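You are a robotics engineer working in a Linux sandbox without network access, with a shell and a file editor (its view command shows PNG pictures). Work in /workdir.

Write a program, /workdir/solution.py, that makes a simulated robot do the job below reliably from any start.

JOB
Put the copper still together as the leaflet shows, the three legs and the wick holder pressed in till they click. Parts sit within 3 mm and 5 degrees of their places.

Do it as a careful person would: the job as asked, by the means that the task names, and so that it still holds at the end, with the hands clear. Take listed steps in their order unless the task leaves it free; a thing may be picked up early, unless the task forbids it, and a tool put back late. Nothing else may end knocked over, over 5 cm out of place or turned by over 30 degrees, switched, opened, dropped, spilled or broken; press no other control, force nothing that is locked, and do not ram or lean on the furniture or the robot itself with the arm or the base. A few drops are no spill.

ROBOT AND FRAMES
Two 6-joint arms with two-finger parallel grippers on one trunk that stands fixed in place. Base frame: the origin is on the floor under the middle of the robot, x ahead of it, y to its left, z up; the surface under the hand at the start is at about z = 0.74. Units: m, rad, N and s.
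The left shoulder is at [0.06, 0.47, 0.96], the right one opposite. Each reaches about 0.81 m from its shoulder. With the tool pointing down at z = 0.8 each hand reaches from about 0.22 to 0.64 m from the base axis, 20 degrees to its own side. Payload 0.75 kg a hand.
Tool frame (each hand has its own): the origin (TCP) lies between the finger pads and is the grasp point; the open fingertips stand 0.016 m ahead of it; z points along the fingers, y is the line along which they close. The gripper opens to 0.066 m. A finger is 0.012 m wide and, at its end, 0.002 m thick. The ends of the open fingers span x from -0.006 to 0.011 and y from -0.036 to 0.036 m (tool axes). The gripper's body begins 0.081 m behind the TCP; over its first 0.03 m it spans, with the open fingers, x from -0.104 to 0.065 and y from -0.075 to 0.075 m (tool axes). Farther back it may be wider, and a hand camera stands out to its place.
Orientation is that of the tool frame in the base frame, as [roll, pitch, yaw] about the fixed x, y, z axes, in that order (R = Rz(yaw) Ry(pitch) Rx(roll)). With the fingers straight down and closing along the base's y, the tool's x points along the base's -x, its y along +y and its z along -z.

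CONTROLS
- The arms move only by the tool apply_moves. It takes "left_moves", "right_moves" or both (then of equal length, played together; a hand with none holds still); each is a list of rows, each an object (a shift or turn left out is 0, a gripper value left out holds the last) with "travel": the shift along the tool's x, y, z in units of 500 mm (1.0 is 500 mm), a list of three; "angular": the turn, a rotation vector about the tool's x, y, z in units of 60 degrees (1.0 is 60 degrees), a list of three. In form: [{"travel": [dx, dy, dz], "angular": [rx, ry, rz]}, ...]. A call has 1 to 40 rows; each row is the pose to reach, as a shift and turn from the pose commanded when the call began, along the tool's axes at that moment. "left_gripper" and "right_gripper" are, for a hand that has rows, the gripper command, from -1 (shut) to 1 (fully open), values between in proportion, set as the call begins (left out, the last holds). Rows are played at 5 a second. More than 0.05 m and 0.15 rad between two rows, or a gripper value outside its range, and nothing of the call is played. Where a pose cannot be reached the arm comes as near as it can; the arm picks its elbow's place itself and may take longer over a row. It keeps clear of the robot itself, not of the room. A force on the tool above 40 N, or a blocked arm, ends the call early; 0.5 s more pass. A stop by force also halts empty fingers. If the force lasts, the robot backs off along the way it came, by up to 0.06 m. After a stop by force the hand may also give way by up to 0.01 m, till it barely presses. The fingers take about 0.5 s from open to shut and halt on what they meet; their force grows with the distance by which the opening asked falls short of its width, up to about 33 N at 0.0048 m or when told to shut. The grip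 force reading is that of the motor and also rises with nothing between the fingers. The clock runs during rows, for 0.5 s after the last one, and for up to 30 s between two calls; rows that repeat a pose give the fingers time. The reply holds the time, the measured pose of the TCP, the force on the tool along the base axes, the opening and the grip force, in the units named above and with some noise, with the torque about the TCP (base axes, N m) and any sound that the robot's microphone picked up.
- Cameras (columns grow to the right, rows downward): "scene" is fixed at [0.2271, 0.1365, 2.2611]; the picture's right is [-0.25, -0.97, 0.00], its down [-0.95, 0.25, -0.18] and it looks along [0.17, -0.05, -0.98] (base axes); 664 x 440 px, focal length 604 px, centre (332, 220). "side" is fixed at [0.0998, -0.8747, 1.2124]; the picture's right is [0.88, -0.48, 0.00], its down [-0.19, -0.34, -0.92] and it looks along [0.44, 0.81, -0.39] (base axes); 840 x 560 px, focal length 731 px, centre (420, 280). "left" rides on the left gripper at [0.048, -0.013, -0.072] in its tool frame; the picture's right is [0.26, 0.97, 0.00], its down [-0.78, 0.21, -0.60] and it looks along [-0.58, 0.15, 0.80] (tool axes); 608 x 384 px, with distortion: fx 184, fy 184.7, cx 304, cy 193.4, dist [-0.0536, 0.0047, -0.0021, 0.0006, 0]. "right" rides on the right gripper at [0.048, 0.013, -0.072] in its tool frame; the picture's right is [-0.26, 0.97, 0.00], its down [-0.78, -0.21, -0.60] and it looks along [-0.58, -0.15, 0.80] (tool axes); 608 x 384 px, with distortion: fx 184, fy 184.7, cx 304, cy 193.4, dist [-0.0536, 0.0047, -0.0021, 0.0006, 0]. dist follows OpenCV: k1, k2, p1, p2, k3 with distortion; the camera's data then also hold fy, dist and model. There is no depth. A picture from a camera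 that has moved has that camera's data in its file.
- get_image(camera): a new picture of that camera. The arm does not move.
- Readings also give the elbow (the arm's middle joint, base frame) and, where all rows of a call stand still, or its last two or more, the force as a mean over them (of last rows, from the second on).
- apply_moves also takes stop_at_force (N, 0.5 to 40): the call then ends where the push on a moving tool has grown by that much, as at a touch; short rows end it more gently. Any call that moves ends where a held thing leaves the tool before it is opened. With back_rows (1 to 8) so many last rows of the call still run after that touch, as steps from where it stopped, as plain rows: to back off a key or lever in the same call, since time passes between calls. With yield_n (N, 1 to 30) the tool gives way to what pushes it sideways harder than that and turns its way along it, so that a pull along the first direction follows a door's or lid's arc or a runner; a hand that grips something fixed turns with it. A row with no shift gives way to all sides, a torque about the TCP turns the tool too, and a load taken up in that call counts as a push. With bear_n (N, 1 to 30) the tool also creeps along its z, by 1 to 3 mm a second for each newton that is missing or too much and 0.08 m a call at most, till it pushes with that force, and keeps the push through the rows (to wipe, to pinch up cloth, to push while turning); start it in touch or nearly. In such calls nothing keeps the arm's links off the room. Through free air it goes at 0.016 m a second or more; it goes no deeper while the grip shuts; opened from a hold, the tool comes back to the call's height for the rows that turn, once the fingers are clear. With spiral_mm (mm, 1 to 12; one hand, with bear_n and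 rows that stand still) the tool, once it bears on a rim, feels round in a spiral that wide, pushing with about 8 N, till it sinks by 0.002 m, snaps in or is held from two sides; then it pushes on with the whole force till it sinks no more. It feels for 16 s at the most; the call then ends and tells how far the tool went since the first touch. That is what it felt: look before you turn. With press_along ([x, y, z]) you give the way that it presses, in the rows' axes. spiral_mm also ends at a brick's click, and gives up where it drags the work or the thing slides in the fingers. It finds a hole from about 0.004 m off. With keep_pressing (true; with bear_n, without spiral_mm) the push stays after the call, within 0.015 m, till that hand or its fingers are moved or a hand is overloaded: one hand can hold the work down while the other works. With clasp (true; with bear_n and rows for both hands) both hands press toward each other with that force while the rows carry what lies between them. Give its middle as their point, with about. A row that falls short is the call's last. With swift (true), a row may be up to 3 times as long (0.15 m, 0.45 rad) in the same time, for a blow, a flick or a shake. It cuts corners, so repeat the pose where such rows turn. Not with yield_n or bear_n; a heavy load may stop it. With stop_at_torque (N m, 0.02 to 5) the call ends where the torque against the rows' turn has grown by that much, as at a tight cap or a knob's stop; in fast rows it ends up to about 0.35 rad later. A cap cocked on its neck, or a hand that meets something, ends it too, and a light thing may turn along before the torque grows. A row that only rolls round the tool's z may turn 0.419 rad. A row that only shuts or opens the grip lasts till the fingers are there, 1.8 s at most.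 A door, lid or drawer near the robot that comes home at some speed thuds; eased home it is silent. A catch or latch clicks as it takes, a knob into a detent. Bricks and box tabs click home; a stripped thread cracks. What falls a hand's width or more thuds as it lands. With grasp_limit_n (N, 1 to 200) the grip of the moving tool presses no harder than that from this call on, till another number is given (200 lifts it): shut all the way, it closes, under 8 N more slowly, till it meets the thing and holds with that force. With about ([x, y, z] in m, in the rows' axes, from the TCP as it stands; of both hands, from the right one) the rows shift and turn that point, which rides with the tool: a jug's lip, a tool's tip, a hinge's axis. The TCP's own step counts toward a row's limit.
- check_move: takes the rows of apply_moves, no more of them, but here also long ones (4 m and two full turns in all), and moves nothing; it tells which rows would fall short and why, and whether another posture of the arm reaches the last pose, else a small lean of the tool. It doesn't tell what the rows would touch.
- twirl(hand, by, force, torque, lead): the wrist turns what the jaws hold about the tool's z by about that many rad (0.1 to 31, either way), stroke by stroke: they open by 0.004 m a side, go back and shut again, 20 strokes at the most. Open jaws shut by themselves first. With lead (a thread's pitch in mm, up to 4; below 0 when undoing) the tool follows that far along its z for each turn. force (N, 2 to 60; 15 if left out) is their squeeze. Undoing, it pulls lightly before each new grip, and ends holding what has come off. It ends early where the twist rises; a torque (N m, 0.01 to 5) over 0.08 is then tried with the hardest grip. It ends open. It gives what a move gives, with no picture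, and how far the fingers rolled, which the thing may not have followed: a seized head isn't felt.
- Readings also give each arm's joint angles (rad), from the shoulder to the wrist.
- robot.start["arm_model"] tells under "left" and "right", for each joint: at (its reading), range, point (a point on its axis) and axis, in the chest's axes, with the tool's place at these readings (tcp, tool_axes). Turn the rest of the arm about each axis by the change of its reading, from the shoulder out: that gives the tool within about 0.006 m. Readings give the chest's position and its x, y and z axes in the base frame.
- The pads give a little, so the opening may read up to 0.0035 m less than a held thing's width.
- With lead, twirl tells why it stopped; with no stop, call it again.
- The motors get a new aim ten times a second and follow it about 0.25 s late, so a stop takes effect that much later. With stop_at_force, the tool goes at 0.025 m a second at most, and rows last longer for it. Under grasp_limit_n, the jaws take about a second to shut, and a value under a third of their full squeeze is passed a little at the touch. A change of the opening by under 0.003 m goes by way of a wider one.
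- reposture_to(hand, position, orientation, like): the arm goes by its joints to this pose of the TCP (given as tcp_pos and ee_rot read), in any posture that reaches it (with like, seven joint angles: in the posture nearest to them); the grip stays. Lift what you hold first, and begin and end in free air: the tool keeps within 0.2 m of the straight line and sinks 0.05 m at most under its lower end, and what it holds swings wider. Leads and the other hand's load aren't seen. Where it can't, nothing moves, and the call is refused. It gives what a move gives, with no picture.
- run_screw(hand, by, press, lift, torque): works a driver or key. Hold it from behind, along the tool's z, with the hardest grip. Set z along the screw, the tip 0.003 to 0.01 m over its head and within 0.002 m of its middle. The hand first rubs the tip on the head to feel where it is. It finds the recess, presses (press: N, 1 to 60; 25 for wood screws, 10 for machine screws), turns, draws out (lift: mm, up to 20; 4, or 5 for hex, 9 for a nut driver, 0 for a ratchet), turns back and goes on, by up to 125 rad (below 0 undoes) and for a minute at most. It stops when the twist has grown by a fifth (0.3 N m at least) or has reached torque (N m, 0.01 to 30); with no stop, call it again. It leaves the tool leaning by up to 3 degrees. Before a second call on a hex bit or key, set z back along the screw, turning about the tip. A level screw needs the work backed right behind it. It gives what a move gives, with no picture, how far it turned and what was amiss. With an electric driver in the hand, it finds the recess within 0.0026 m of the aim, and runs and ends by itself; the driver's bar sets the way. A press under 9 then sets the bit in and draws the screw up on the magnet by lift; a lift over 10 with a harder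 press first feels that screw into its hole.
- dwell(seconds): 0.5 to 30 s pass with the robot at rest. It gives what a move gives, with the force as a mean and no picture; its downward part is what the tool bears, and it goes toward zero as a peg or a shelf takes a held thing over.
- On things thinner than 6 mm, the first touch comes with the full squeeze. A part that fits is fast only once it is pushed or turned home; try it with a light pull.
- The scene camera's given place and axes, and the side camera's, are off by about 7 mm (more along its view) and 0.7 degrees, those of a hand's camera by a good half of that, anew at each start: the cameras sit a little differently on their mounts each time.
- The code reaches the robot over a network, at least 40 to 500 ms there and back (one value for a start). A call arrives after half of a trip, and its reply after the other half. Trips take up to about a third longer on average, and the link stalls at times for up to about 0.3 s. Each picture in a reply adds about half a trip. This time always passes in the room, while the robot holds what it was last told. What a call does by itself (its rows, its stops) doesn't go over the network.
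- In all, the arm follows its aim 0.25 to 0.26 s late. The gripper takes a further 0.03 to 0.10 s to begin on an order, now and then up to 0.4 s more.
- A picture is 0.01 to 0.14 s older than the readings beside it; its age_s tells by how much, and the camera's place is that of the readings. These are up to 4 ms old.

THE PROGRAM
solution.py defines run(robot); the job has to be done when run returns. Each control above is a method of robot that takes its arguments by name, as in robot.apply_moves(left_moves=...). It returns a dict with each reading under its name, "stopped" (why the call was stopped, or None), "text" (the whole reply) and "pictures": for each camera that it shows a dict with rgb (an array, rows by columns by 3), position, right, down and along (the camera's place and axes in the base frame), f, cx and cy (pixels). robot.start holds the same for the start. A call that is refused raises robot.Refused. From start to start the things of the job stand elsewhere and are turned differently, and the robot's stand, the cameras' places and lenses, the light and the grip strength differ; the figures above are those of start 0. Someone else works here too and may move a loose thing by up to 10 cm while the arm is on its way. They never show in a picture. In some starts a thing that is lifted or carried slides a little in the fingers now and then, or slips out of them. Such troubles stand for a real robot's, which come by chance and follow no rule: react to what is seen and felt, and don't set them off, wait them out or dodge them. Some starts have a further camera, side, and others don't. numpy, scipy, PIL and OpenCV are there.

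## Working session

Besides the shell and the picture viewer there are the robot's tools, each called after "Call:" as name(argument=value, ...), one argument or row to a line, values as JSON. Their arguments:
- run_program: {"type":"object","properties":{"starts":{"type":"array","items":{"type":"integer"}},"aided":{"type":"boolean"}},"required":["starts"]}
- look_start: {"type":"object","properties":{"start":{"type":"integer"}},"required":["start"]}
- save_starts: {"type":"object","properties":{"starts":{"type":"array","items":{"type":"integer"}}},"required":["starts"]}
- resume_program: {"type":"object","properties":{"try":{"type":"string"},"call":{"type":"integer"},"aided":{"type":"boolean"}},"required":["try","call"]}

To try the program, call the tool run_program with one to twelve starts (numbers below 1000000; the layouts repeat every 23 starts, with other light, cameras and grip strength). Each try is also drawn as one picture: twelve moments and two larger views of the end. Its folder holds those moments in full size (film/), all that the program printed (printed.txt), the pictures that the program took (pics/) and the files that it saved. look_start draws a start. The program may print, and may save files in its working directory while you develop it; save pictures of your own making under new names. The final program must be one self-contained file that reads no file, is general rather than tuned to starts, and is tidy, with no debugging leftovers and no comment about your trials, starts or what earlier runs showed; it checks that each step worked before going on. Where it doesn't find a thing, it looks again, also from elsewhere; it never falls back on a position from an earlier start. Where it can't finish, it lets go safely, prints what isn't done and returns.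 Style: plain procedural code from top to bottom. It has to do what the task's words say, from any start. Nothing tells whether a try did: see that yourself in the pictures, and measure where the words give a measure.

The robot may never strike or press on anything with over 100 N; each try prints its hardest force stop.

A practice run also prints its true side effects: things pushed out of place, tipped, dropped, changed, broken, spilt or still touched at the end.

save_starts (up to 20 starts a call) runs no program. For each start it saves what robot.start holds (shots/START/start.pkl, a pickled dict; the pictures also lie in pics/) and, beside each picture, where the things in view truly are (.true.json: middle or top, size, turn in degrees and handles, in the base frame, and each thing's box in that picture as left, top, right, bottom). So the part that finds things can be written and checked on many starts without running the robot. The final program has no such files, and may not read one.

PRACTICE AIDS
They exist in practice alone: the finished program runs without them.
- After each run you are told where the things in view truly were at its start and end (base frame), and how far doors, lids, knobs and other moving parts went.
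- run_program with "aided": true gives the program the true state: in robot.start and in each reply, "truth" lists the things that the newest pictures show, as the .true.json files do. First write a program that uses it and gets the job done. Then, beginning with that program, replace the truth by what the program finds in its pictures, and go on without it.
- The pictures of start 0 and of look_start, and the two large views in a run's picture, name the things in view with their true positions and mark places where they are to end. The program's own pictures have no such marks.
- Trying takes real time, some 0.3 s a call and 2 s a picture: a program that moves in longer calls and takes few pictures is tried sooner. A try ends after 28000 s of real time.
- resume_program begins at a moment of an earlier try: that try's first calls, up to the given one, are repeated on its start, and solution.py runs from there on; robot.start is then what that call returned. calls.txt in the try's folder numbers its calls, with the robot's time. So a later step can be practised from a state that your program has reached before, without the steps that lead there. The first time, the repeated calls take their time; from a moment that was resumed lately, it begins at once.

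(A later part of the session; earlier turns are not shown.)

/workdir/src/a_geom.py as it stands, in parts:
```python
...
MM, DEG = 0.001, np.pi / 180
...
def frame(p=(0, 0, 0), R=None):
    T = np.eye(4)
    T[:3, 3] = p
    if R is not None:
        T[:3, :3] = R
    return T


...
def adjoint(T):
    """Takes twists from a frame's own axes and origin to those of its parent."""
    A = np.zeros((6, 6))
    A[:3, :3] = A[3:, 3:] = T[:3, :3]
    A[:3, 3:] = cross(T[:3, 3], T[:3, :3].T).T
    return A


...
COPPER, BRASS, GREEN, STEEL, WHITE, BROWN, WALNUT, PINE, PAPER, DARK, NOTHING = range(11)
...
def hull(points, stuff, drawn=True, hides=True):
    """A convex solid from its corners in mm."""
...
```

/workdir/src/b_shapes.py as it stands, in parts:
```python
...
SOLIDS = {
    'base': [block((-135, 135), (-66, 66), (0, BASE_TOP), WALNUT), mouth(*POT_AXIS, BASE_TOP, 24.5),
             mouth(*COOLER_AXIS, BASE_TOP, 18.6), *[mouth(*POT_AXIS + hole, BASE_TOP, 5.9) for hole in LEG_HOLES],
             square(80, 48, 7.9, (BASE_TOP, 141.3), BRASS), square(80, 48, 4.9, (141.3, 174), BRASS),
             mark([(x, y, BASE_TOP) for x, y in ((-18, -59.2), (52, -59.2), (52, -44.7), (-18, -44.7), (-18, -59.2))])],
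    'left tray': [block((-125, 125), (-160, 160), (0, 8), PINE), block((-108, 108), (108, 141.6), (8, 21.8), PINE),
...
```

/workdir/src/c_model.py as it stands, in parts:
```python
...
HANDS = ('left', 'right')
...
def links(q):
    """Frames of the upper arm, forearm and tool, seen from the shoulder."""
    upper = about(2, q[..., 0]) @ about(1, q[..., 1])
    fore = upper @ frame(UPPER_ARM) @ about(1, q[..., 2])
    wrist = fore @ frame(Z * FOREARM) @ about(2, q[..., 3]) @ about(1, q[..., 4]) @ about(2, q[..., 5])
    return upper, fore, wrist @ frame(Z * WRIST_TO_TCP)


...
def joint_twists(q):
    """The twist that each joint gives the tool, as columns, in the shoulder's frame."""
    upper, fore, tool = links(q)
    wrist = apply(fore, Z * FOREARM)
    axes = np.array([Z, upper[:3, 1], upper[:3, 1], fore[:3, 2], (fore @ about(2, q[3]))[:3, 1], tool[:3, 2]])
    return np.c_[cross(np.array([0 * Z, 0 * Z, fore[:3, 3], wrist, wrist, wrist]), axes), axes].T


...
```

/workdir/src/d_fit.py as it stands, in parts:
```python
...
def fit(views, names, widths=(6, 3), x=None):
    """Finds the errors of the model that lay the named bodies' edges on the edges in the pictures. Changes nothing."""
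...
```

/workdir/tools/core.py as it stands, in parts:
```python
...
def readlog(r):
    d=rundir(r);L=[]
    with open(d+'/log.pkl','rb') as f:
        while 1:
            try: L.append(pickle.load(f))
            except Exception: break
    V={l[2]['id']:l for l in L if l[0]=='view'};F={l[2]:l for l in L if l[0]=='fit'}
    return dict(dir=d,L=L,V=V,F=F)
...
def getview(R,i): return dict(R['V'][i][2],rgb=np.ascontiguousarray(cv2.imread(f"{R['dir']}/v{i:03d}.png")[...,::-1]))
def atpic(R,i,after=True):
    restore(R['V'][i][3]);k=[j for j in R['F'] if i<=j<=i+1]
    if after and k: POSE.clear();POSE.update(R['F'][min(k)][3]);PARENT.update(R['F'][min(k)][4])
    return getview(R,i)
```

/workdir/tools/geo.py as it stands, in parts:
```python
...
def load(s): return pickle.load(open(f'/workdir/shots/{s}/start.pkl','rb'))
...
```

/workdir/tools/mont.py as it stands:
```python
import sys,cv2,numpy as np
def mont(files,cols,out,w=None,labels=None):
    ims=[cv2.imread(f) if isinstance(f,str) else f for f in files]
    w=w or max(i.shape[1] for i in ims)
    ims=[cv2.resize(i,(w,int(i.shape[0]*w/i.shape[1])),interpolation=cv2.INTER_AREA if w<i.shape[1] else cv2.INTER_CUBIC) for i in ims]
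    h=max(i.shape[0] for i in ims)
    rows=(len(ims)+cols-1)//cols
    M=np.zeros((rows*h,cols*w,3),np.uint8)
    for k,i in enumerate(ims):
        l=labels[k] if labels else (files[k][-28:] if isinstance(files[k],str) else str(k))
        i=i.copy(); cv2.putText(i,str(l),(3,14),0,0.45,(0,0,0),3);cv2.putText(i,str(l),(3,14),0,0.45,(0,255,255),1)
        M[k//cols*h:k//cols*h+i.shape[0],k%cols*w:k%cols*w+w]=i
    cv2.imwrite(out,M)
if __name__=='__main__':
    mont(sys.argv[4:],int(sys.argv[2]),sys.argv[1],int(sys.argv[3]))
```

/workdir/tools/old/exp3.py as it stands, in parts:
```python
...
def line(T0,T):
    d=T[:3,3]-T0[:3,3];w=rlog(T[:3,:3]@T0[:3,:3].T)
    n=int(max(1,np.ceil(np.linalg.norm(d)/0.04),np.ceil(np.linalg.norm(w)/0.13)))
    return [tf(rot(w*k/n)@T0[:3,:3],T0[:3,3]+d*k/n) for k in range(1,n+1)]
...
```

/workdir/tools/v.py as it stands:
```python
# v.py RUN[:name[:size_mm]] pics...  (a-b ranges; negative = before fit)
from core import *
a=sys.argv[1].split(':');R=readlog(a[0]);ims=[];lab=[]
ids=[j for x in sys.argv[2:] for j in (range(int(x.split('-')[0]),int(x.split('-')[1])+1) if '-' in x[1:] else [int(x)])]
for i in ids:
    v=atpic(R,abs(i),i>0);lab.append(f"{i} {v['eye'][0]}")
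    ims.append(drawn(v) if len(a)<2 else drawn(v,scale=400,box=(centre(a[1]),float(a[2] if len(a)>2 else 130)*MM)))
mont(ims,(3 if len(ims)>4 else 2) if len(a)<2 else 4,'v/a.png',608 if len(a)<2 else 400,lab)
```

```bash
cd /workdir; export OPENBLAS_NUM_THREADS=1; cat > tools/id3.py <<'E'
from core import *
for run in sys.argv[1:]:
    O=pickle.load(open(f'runs/{run}/id.pkl','rb'));C=[l[4] for l in readlog(run)['L'] if l[0]=='call'][-270:]
    for h in HANDS:
        J=np.array([np.delete(r[h+'_joint angles'],2)*([-1,1,1,-1,1,-1] if h=='left' else 1) for r in C]).reshape(90,3,6)
        Q=np.array([[r[1][h] for r in o[3]] for o in O]);D=(J-Q).reshape(-1,6)*1e3
        P=np.array([r[h+'_tcp_pos'] for r in C]).reshape(90,3,3)*1e3;E=np.array([r[h+'_ee_rot'] for r in C]).reshape(90,3,3)*1e3
        k=np.arange(90)%3>0
        print(run,h,'J-Q',D.mean(0),D.std(0),'dJ',(J[k,2]-J[k,1]).std(0)*1e3,'dP',(P[k,2]-P[k,1]).std(0),'dE',np.median(np.abs(E[k,2]-E[k,1]),0)*1.48)
E
python3 tools/id3.py 013_start3 013_start21
```

```text
013_start3 left J-Q [-0.    0.19 -0.22  0.02  0.89  0.77] [0.69 1.01 1.63 1.04 1.4  1.  ] dJ [0.46 0.76 0.97 0.44 0.81 0.75] dP [0.16 0.13 0.34] dE [0. 0. 0.]
013_start3 right J-Q [-0.05  0.23 -0.28  0.07  0.84 -0.98] [0.68 0.8  1.09 0.99 1.14 1.1 ] dJ [0.51 0.75 1.32 0.   1.26 0.26] dP [0.19 0.1  0.44] dE [0. 0. 0.]
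013_start21 left J-Q [ 0.02  0.2  -0.34 -0.08  0.96  0.83] [0.65 1.06 1.71 0.95 1.32 1.02] dJ [0.39 0.91 1.2  0.29 0.54 0.36] dP [0.16 0.13 0.34] dE [0. 0. 0.]
013_start21 right J-Q [-0.06  0.19 -0.21  0.06  0.72 -0.81] [0.68 0.72 1.06 0.9  1.11 1.18] dJ [0.31 0.59 0.91 0.63 0.26 0.36] dP [0.2  0.13 0.29] dE [0. 0. 0.]
```

```bash
cd /workdir; export OPENBLAS_NUM_THREADS=1; cat > tools/id4.py <<'E'
from core import *
from scipy.optimize import least_squares
rows=[]
for run in sys.argv[1:]:
    O=pickle.load(open(f'runs/{run}/id.pkl','rb'));C=[l[4] for l in readlog(run)['L'] if l[0]=='call'][-270:]
    for h in HANDS:
        J=np.array([np.delete(r[h+'_joint angles'],2)*([-1,1,1,-1,1,-1] if h=='left' else 1) for r in C]).reshape(90,3,6)*1e3
        t=np.array([r['clock'] for r in C]).reshape(90,3)
        cmd=np.array([o[2][h] for o in O])*1e3;n=np.array([o[0] for o in O]);d=np.array([o[1][h] for o in O])*1e3
        lag=cmd[:,None]-J;lag-=np.median(lag[:,2],0);e=lag[:-1,2]+d[1:];row=[];out=[]
        for j in range(6):
            im=np.full((200,300,3),255,np.uint8);sc=90/[6,30,15,15,15,15][j];sx=140/[12,70,30,30,30,35][j]
            for g in range(-40,41,5 if j else 1): cv2.line(im,(0,int(100-g*sc)),(300,int(100-g*sc)),(225,225,225) if g else (150,150,150))
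            cv2.line(im,(int(150-40*sx),int(100+40*sc)),(int(150+40*sx),int(100-40*sc)),(150,150,150))
            for i in range(len(e)):
                x=int(150+e[i,j]*sx)
                cv2.circle(im,(x,int(100-lag[i+1,0,j]*sc)),2,(0,0,255),-1);cv2.circle(im,(x,int(100-lag[i+1,2,j]*sc)),2,(255,0,0) if (i+1)%3 else (0,160,0),-1)
            row.append(im)
            f=lambda p:p[0]*np.tanh(p[1]*(e[:,j]-p[2])/p[0])+p[2]-lag[1:,1,j]
            r=least_squares(f,[3,0.7,0]);out.append([*r.x[:2],r.fun.std()])
        rows.append(np.hstack(row));print(run,h,np.array(out).T.round(1).tolist())
cv2.imwrite('v/a.png',np.vstack(rows))
E
python3 tools/id4.py 013_start3 013_start21
```

```text
013_start3 left [[2.7, 24.4, 5.2, 2.5, 16.9, 3.4], [0.8, 1.1, 0.7, 0.4, 0.2, 0.6], [1.0, 2.4, 4.5, 2.1, 4.0, 2.0]]
013_start3 right [[2.4, 18.5, 5.5, 2.4, 4.7, 4.4], [0.9, 1.2, 0.9, 0.9, 0.3, 0.5], [1.0, 1.5, 2.5, 2.1, 3.1, 2.4]]
013_start21 left [[2.5, 23.7, 7.1, 2.8, 5.9, 4.4], [0.9, 1.1, 0.6, 0.4, 0.3, 0.3], [1.0, 2.0, 2.9, 2.2, 3.5, 2.5]]
013_start21 right [[1.6, 19.8, 5.7, 2.5, 4.2, 2.3], [0.9, 1.2, 1.0, 0.4, 0.4, 1.2], [1.1, 1.3, 1.8, 2.2, 2.6, 2.5]]
```

View /workdir/v/a.png

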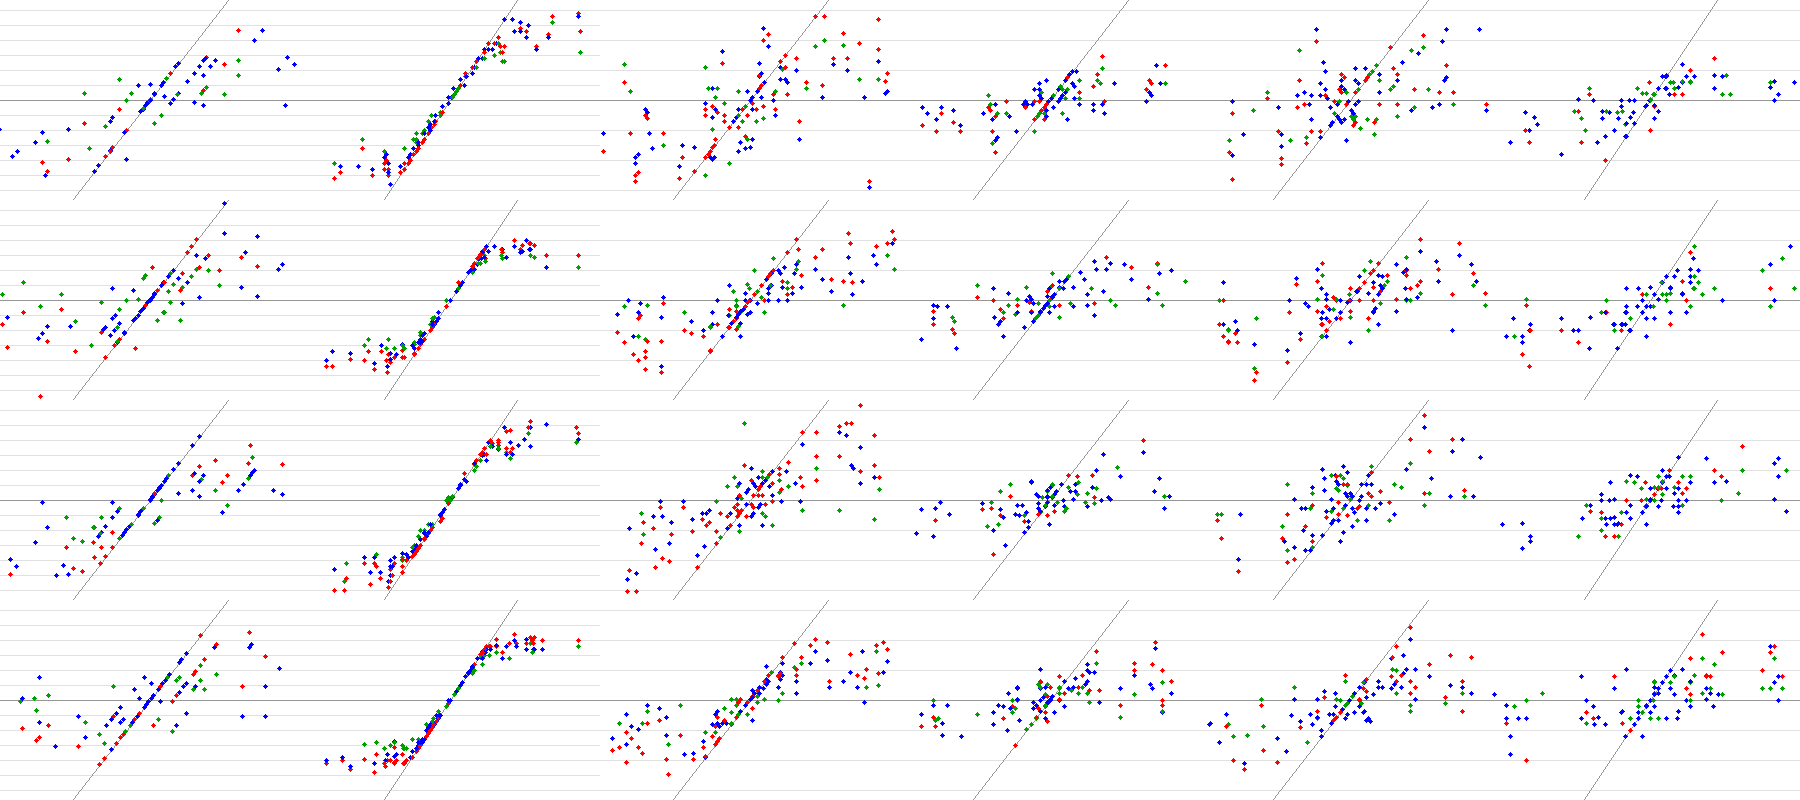

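```bash
cd /workdir; export OPENBLAS_NUM_THREADS=1; cat > tools/id5.py <<'E'
from core import *
from scipy.optimize import least_squares
for run in sys.argv[1:]:
    O=pickle.load(open(f'runs/{run}/id.pkl','rb'));C=[l[4] for l in readlog(run)['L'] if l[0]=='call'][-270:]
    for h in HANDS:
        J=np.array([np.delete(r[h+'_joint angles'],2)*([-1,1,1,-1,1,-1] if h=='left' else 1) for r in C]).reshape(90,3,6)*1e3
        Q=np.array([[r[1][h] for r in o[3]] for o in O])*1e3;J=J-(J-Q).mean((0,1));J=0.6*J+0.4*Q
        cmd=np.array([o[2][h] for o in O])*1e3;n=np.array([o[0] for o in O]);d=np.array([o[1][h] for o in O])*1e3
        lag=cmd[:,None]-J;lag-=np.median(lag[:,2],0);e=lag[:-1,2]+d[1:];res=[]
        for j in range(6):
            f=lambda p:p[0]*np.tanh(p[1]*(e[:,j]-p[2])/p[0])+p[2]-lag[1:,1,j]
            res.append(least_squares(f,[3,0.7,0]).fun)
        res=np.array(res).T
        T=links(cmd[0]/1e3)[2];JT=adjoint(frame(-T[:3,3]))@joint_twists(cmd[0]/1e3)
        print(run,h,'cart',(res@JT.T).std(0),'auto',[round(np.corrcoef(res[1:,j],res[:-1,j])[0,1],2) for j in range(6)])
        if h=='left':
            print(np.corrcoef(res.T).round(1))
            A=np.c_[d[1:]/n[1:,None],d[:-1],cmd[1:]-cmd.mean(0),np.ones(89)];c=np.linalg.lstsq(A,res,rcond=None)[0];print(res.std(0),(res-A@c).std(0));print(c[:18].T.round(2))
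E
python3 tools/id5.py 013_start3 013_start21
```

```text
013_start3 left cart [0.5  0.51 1.59 2.36 3.23 1.83] auto [np.float64(0.03), np.float64(-0.01), np.float64(0.19), np.float64(-0.01), np.float64(0.06), np.float64(0.0)]
[[ 1.   0.  -0.1 -0.4  0.1  0.4]
 [ 0.   1.  -0.4 -0.2  0.4  0.3]
 [-0.1 -0.4  1.   0.2 -0.8 -0.1]
 [-0.4 -0.2  0.2  1.  -0.2 -0.4]
 [ 0.1  0.4 -0.8 -0.2  1.  -0. ]
 [ 0.4  0.3 -0.1 -0.4 -0.   1. ]]
[0.86 2.32 4.65 2.04 4.   2.07] [0.75 2.06 3.8  1.78 3.46 1.81]
[[-0.06  0.   -0.01  0.   -0.01  0.    0.02 -0.    0.   -0.01  0.01 -0.01  0.01 -0.   -0.    0.01  0.    0.  ]
 [-0.02  0.04 -0.02 -0.06  0.01 -0.03  0.03  0.01 -0.04  0.01 -0.01  0.01 -0.04 -0.01  0.    0.04  0.03 -0.  ]
 [ 0.16  0.02  0.02 -0.07  0.11  0.1  -0.18 -0.    0.08 -0.06 -0.    0.02  0.06  0.06  0.01 -0.04 -0.05 -0.03]
 [ 0.01 -0.01  0.02 -0.01  0.05 -0.01 -0.04 -0.01  0.   -0.01  0.    0.02 -0.02  0.01 -0.01 -0.02 -0.    0.01]
 [-0.2  -0.06 -0.08 -0.03  0.01 -0.11  0.17  0.02 -0.04  0.03 -0.03 -0.03 -0.05 -0.03 -0.01  0.03  0.03  0.03]
 [ 0.03  0.01 -0.03 -0.09 -0.04  0.02  0.06 -0.01 -0.01 -0.02  0.03 -0.01 -0.   -0.01  0.    0.05  0.   -0.  ]]
013_start3 right cart [0.48 0.52 0.79 2.12 2.72 2.12] auto [np.float64(-0.01), np.float64(-0.02), np.float64(0.17), np.float64(-0.25), np.float64(0.02), np.float64(-0.08)]
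013_start21 left cart [0.47 0.48 1.13 2.4  3.28 2.26] auto [np.float64(-0.01), np.float64(-0.14), np.float64(-0.05), np.float64(-0.16), np.float64(-0.19), np.float64(-0.09)]
[[ 1.  -0.  -0.  -0.5  0.1  0.3]
 [-0.   1.  -0.5 -0.1  0.5 -0.1]
 [-0.  -0.5  1.   0.  -0.7  0.1]
 [-0.5 -0.1  0.   1.  -0.  -0.6]
 [ 0.1  0.5 -0.7 -0.   1.  -0.2]
 [ 0.3 -0.1  0.1 -0.6 -0.2  1. ]]
[0.85 1.94 2.91 2.19 3.56 2.45] [0.82 1.85 2.6  1.87 3.24 2.05]
[[-0.01 -0.01 -0.01  0.    0.01 -0.01  0.01  0.   -0.    0.   -0.   -0.   -0.   -0.    0.01 -0.01  0.    0.  ]
 [-0.02 -0.    0.01  0.03  0.07 -0.02 -0.02 -0.01 -0.01  0.    0.    0.    0.    0.   -0.01  0.01 -0.   -0.01]
 [ 0.1   0.02  0.02 -0.    0.04  0.01  0.03 -0.01  0.02  0.03 -0.01 -0.04 -0.02  0.02 -0.   -0.04 -0.01  0.02]
 [ 0.    0.01  0.   -0.04 -0.1   0.06 -0.01 -0.01 -0.04 -0.01  0.05 -0.03 -0.01 -0.   -0.01  0.03  0.01 -0.  ]
 [-0.09 -0.   -0.04  0.04  0.02 -0.   -0.12  0.01  0.02  0.    0.05  0.05  0.05 -0.02 -0.01  0.04 -0.01 -0.02]
 [-0.02  0.01  0.01  0.02  0.06  0.01  0.1   0.01  0.05 -0.04 -0.04  0.02 -0.02  0.01  0.02 -0.01  0.   -0.01]]
013_start21 right cart [0.44 0.44 0.69 2.01 2.4  1.92] auto [np.float64(0.03), np.float64(-0.04), np.float64(0.02), np.float64(-0.19), np.float64(-0.1), np.float64(0.1)]
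```

```bash
cd /workdir; export OPENBLAS_NUM_THREADS=1
cat > tools/t12.py <<'E'
from core import *
import collections
D=collections.defaultdict(list)
for s in sys.argv[1:]:
    R=readlog(s)
    for l in R['L']:
        if l[0]=='fit' and l[2]>15:
            for n in l[5]: D[n].append((l[6][n],l[5][n]))
for n,v in D.items():
    v=np.array(v);print(f'{n:13}',*[f"{lo}+: n{k.sum():3} {np.percentile(v[k,1],[0,10,50]).round(2)}" for lo,hi in ((15,40),(40,90),(90,1e9)) if (k:=(v[:,0]>=lo)&(v[:,0]<hi)).any()])
E
python3 tools/t12.py 011_start21 011_start3; python3 tools/v.py 011_start21 7 12 22 21
```

```text
base          15+: n  3 [0.21 0.25 0.4 ] 40+: n  1 [0.22 0.22 0.22] 90+: n 14 [0.62 0.63 0.66]
burner        90+: n 24 [0.46 0.48 0.52]
first leg     15+: n  2 [0.82 0.83 0.83] 40+: n  9 [0.39 0.39 0.41]
left tray     15+: n  3 [0.91 0.91 0.91] 40+: n  2 [0.93 0.93 0.93] 90+: n 19 [0.53 0.55 0.6 ]
pot           40+: n 10 [0.48 0.5  0.56] 90+: n  9 [0.58 0.64 0.68]
ring          15+: n  4 [0.59 0.6  0.63] 40+: n 11 [0.44 0.45 0.46]
second leg    15+: n  8 [0.31 0.31 0.33]
grid          15+: n  1 [0.49 0.49 0.49] 40+: n  6 [0.6  0.6  0.61] 90+: n  8 [0.48 0.49 0.52]
thermometer   15+: n 14 [0.3  0.33 0.39]
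bottle        40+: n  8 [0.44 0.44 0.45] 90+: n  6 [0.52 0.54 0.56]
column        40+: n  8 [0.36 0.39 0.43] 90+: n  6 [0.59 0.59 0.61]
cooling pot   15+: n  6 [0.42 0.46 0.5 ] 90+: n  8 [0.66 0.69 0.72]
funnel        15+: n  1 [0.4 0.4 0.4] 40+: n  5 [0.52 0.53 0.54] 90+: n  8 [0.49 0.51 0.53]
leaflet       15+: n  1 [0.44 0.44 0.44] 40+: n  4 [0.38 0.41 0.47] 90+: n 14 [0.45 0.47 0.5 ]
right tray    40+: n  8 [0.95 0.95 0.96] 90+: n  6 [0.65 0.65 0.68]
third leg     15+: n  8 [0.38 0.38 0.41]
coil         
onion head    15+: n  1 [0.28 0.28 0.28]
pipe          40+: n  6 [0.52 0.53 0.54]
```

View /workdir/v/a.png

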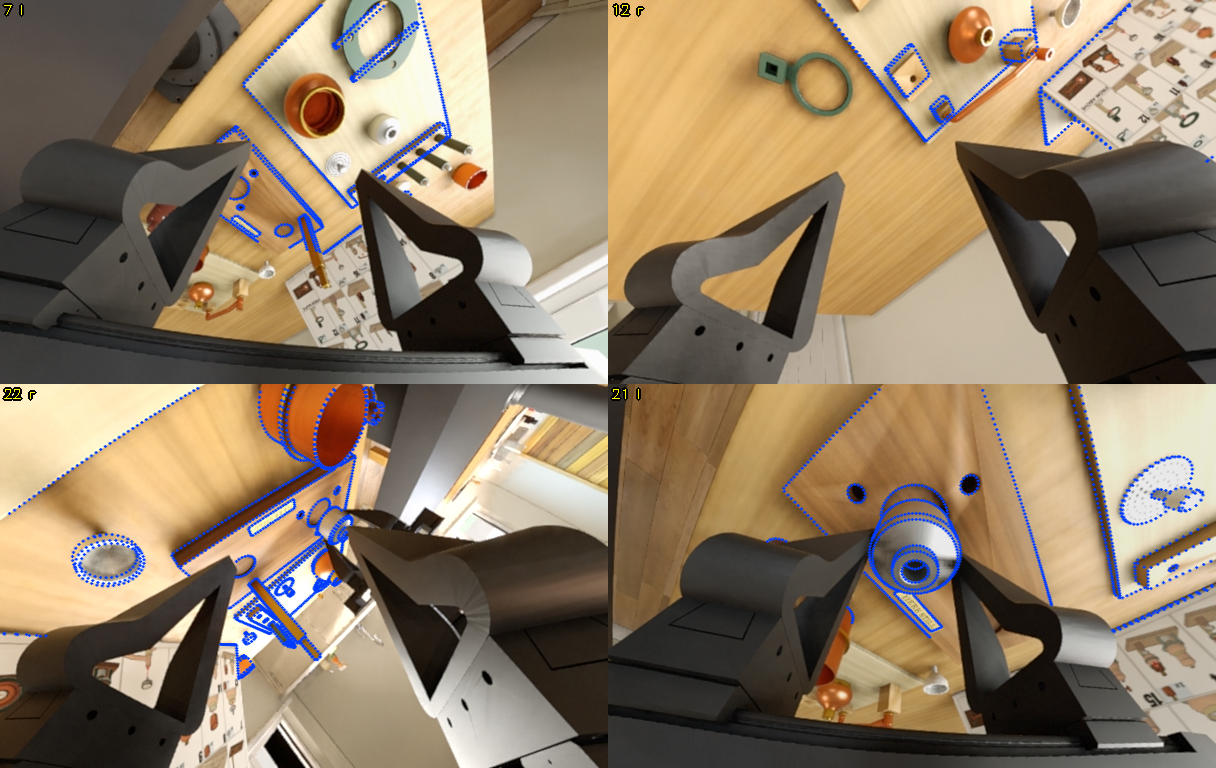

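```bash
cd /workdir; export OPENBLAS_NUM_THREADS=1; cat > tools/t13.py <<'E'
from core import *
for s in sys.argv[1:]:
    R=readlog(s);atpic(R,16,False);V=[getview(R,i) for i in range(1,16)];out=[]
    for lean in (20,23,26,29,32,35):
        for L in (285,300,315):
            y,z=L*np.sin(lean*DEG),3+L*np.cos(lean*DEG)
            SOLIDS['leaflet'][0]=hull([(x,y0+k,z0) for x in (-214,214) for y0,z0 in ((0,3),(y,z)) for k in (0,3)],PAPER)
            r=fit(V,['leaflet'],(4,3));out.append((round(r['score']),lean,L,round(r['match']['leaflet'],2)))
    print(s,sorted(out)[::-1][:6])
E
python3 tools/t13.py 011_start21 011_start3
```

```text
011_start21 [(152, 29, 300, 0.64), (147, 29, 315, 0.62), (142, 29, 285, 0.61), (139, 26, 315, 0.6), (138, 23, 285, 0.59), (137, 32, 300, 0.61)]
011_start3 [(148, 32, 300, 0.63), (146, 32, 285, 0.62), (144, 32, 315, 0.61), (144, 29, 315, 0.61), (140, 29, 300, 0.59), (138, 29, 285, 0.58)]
```

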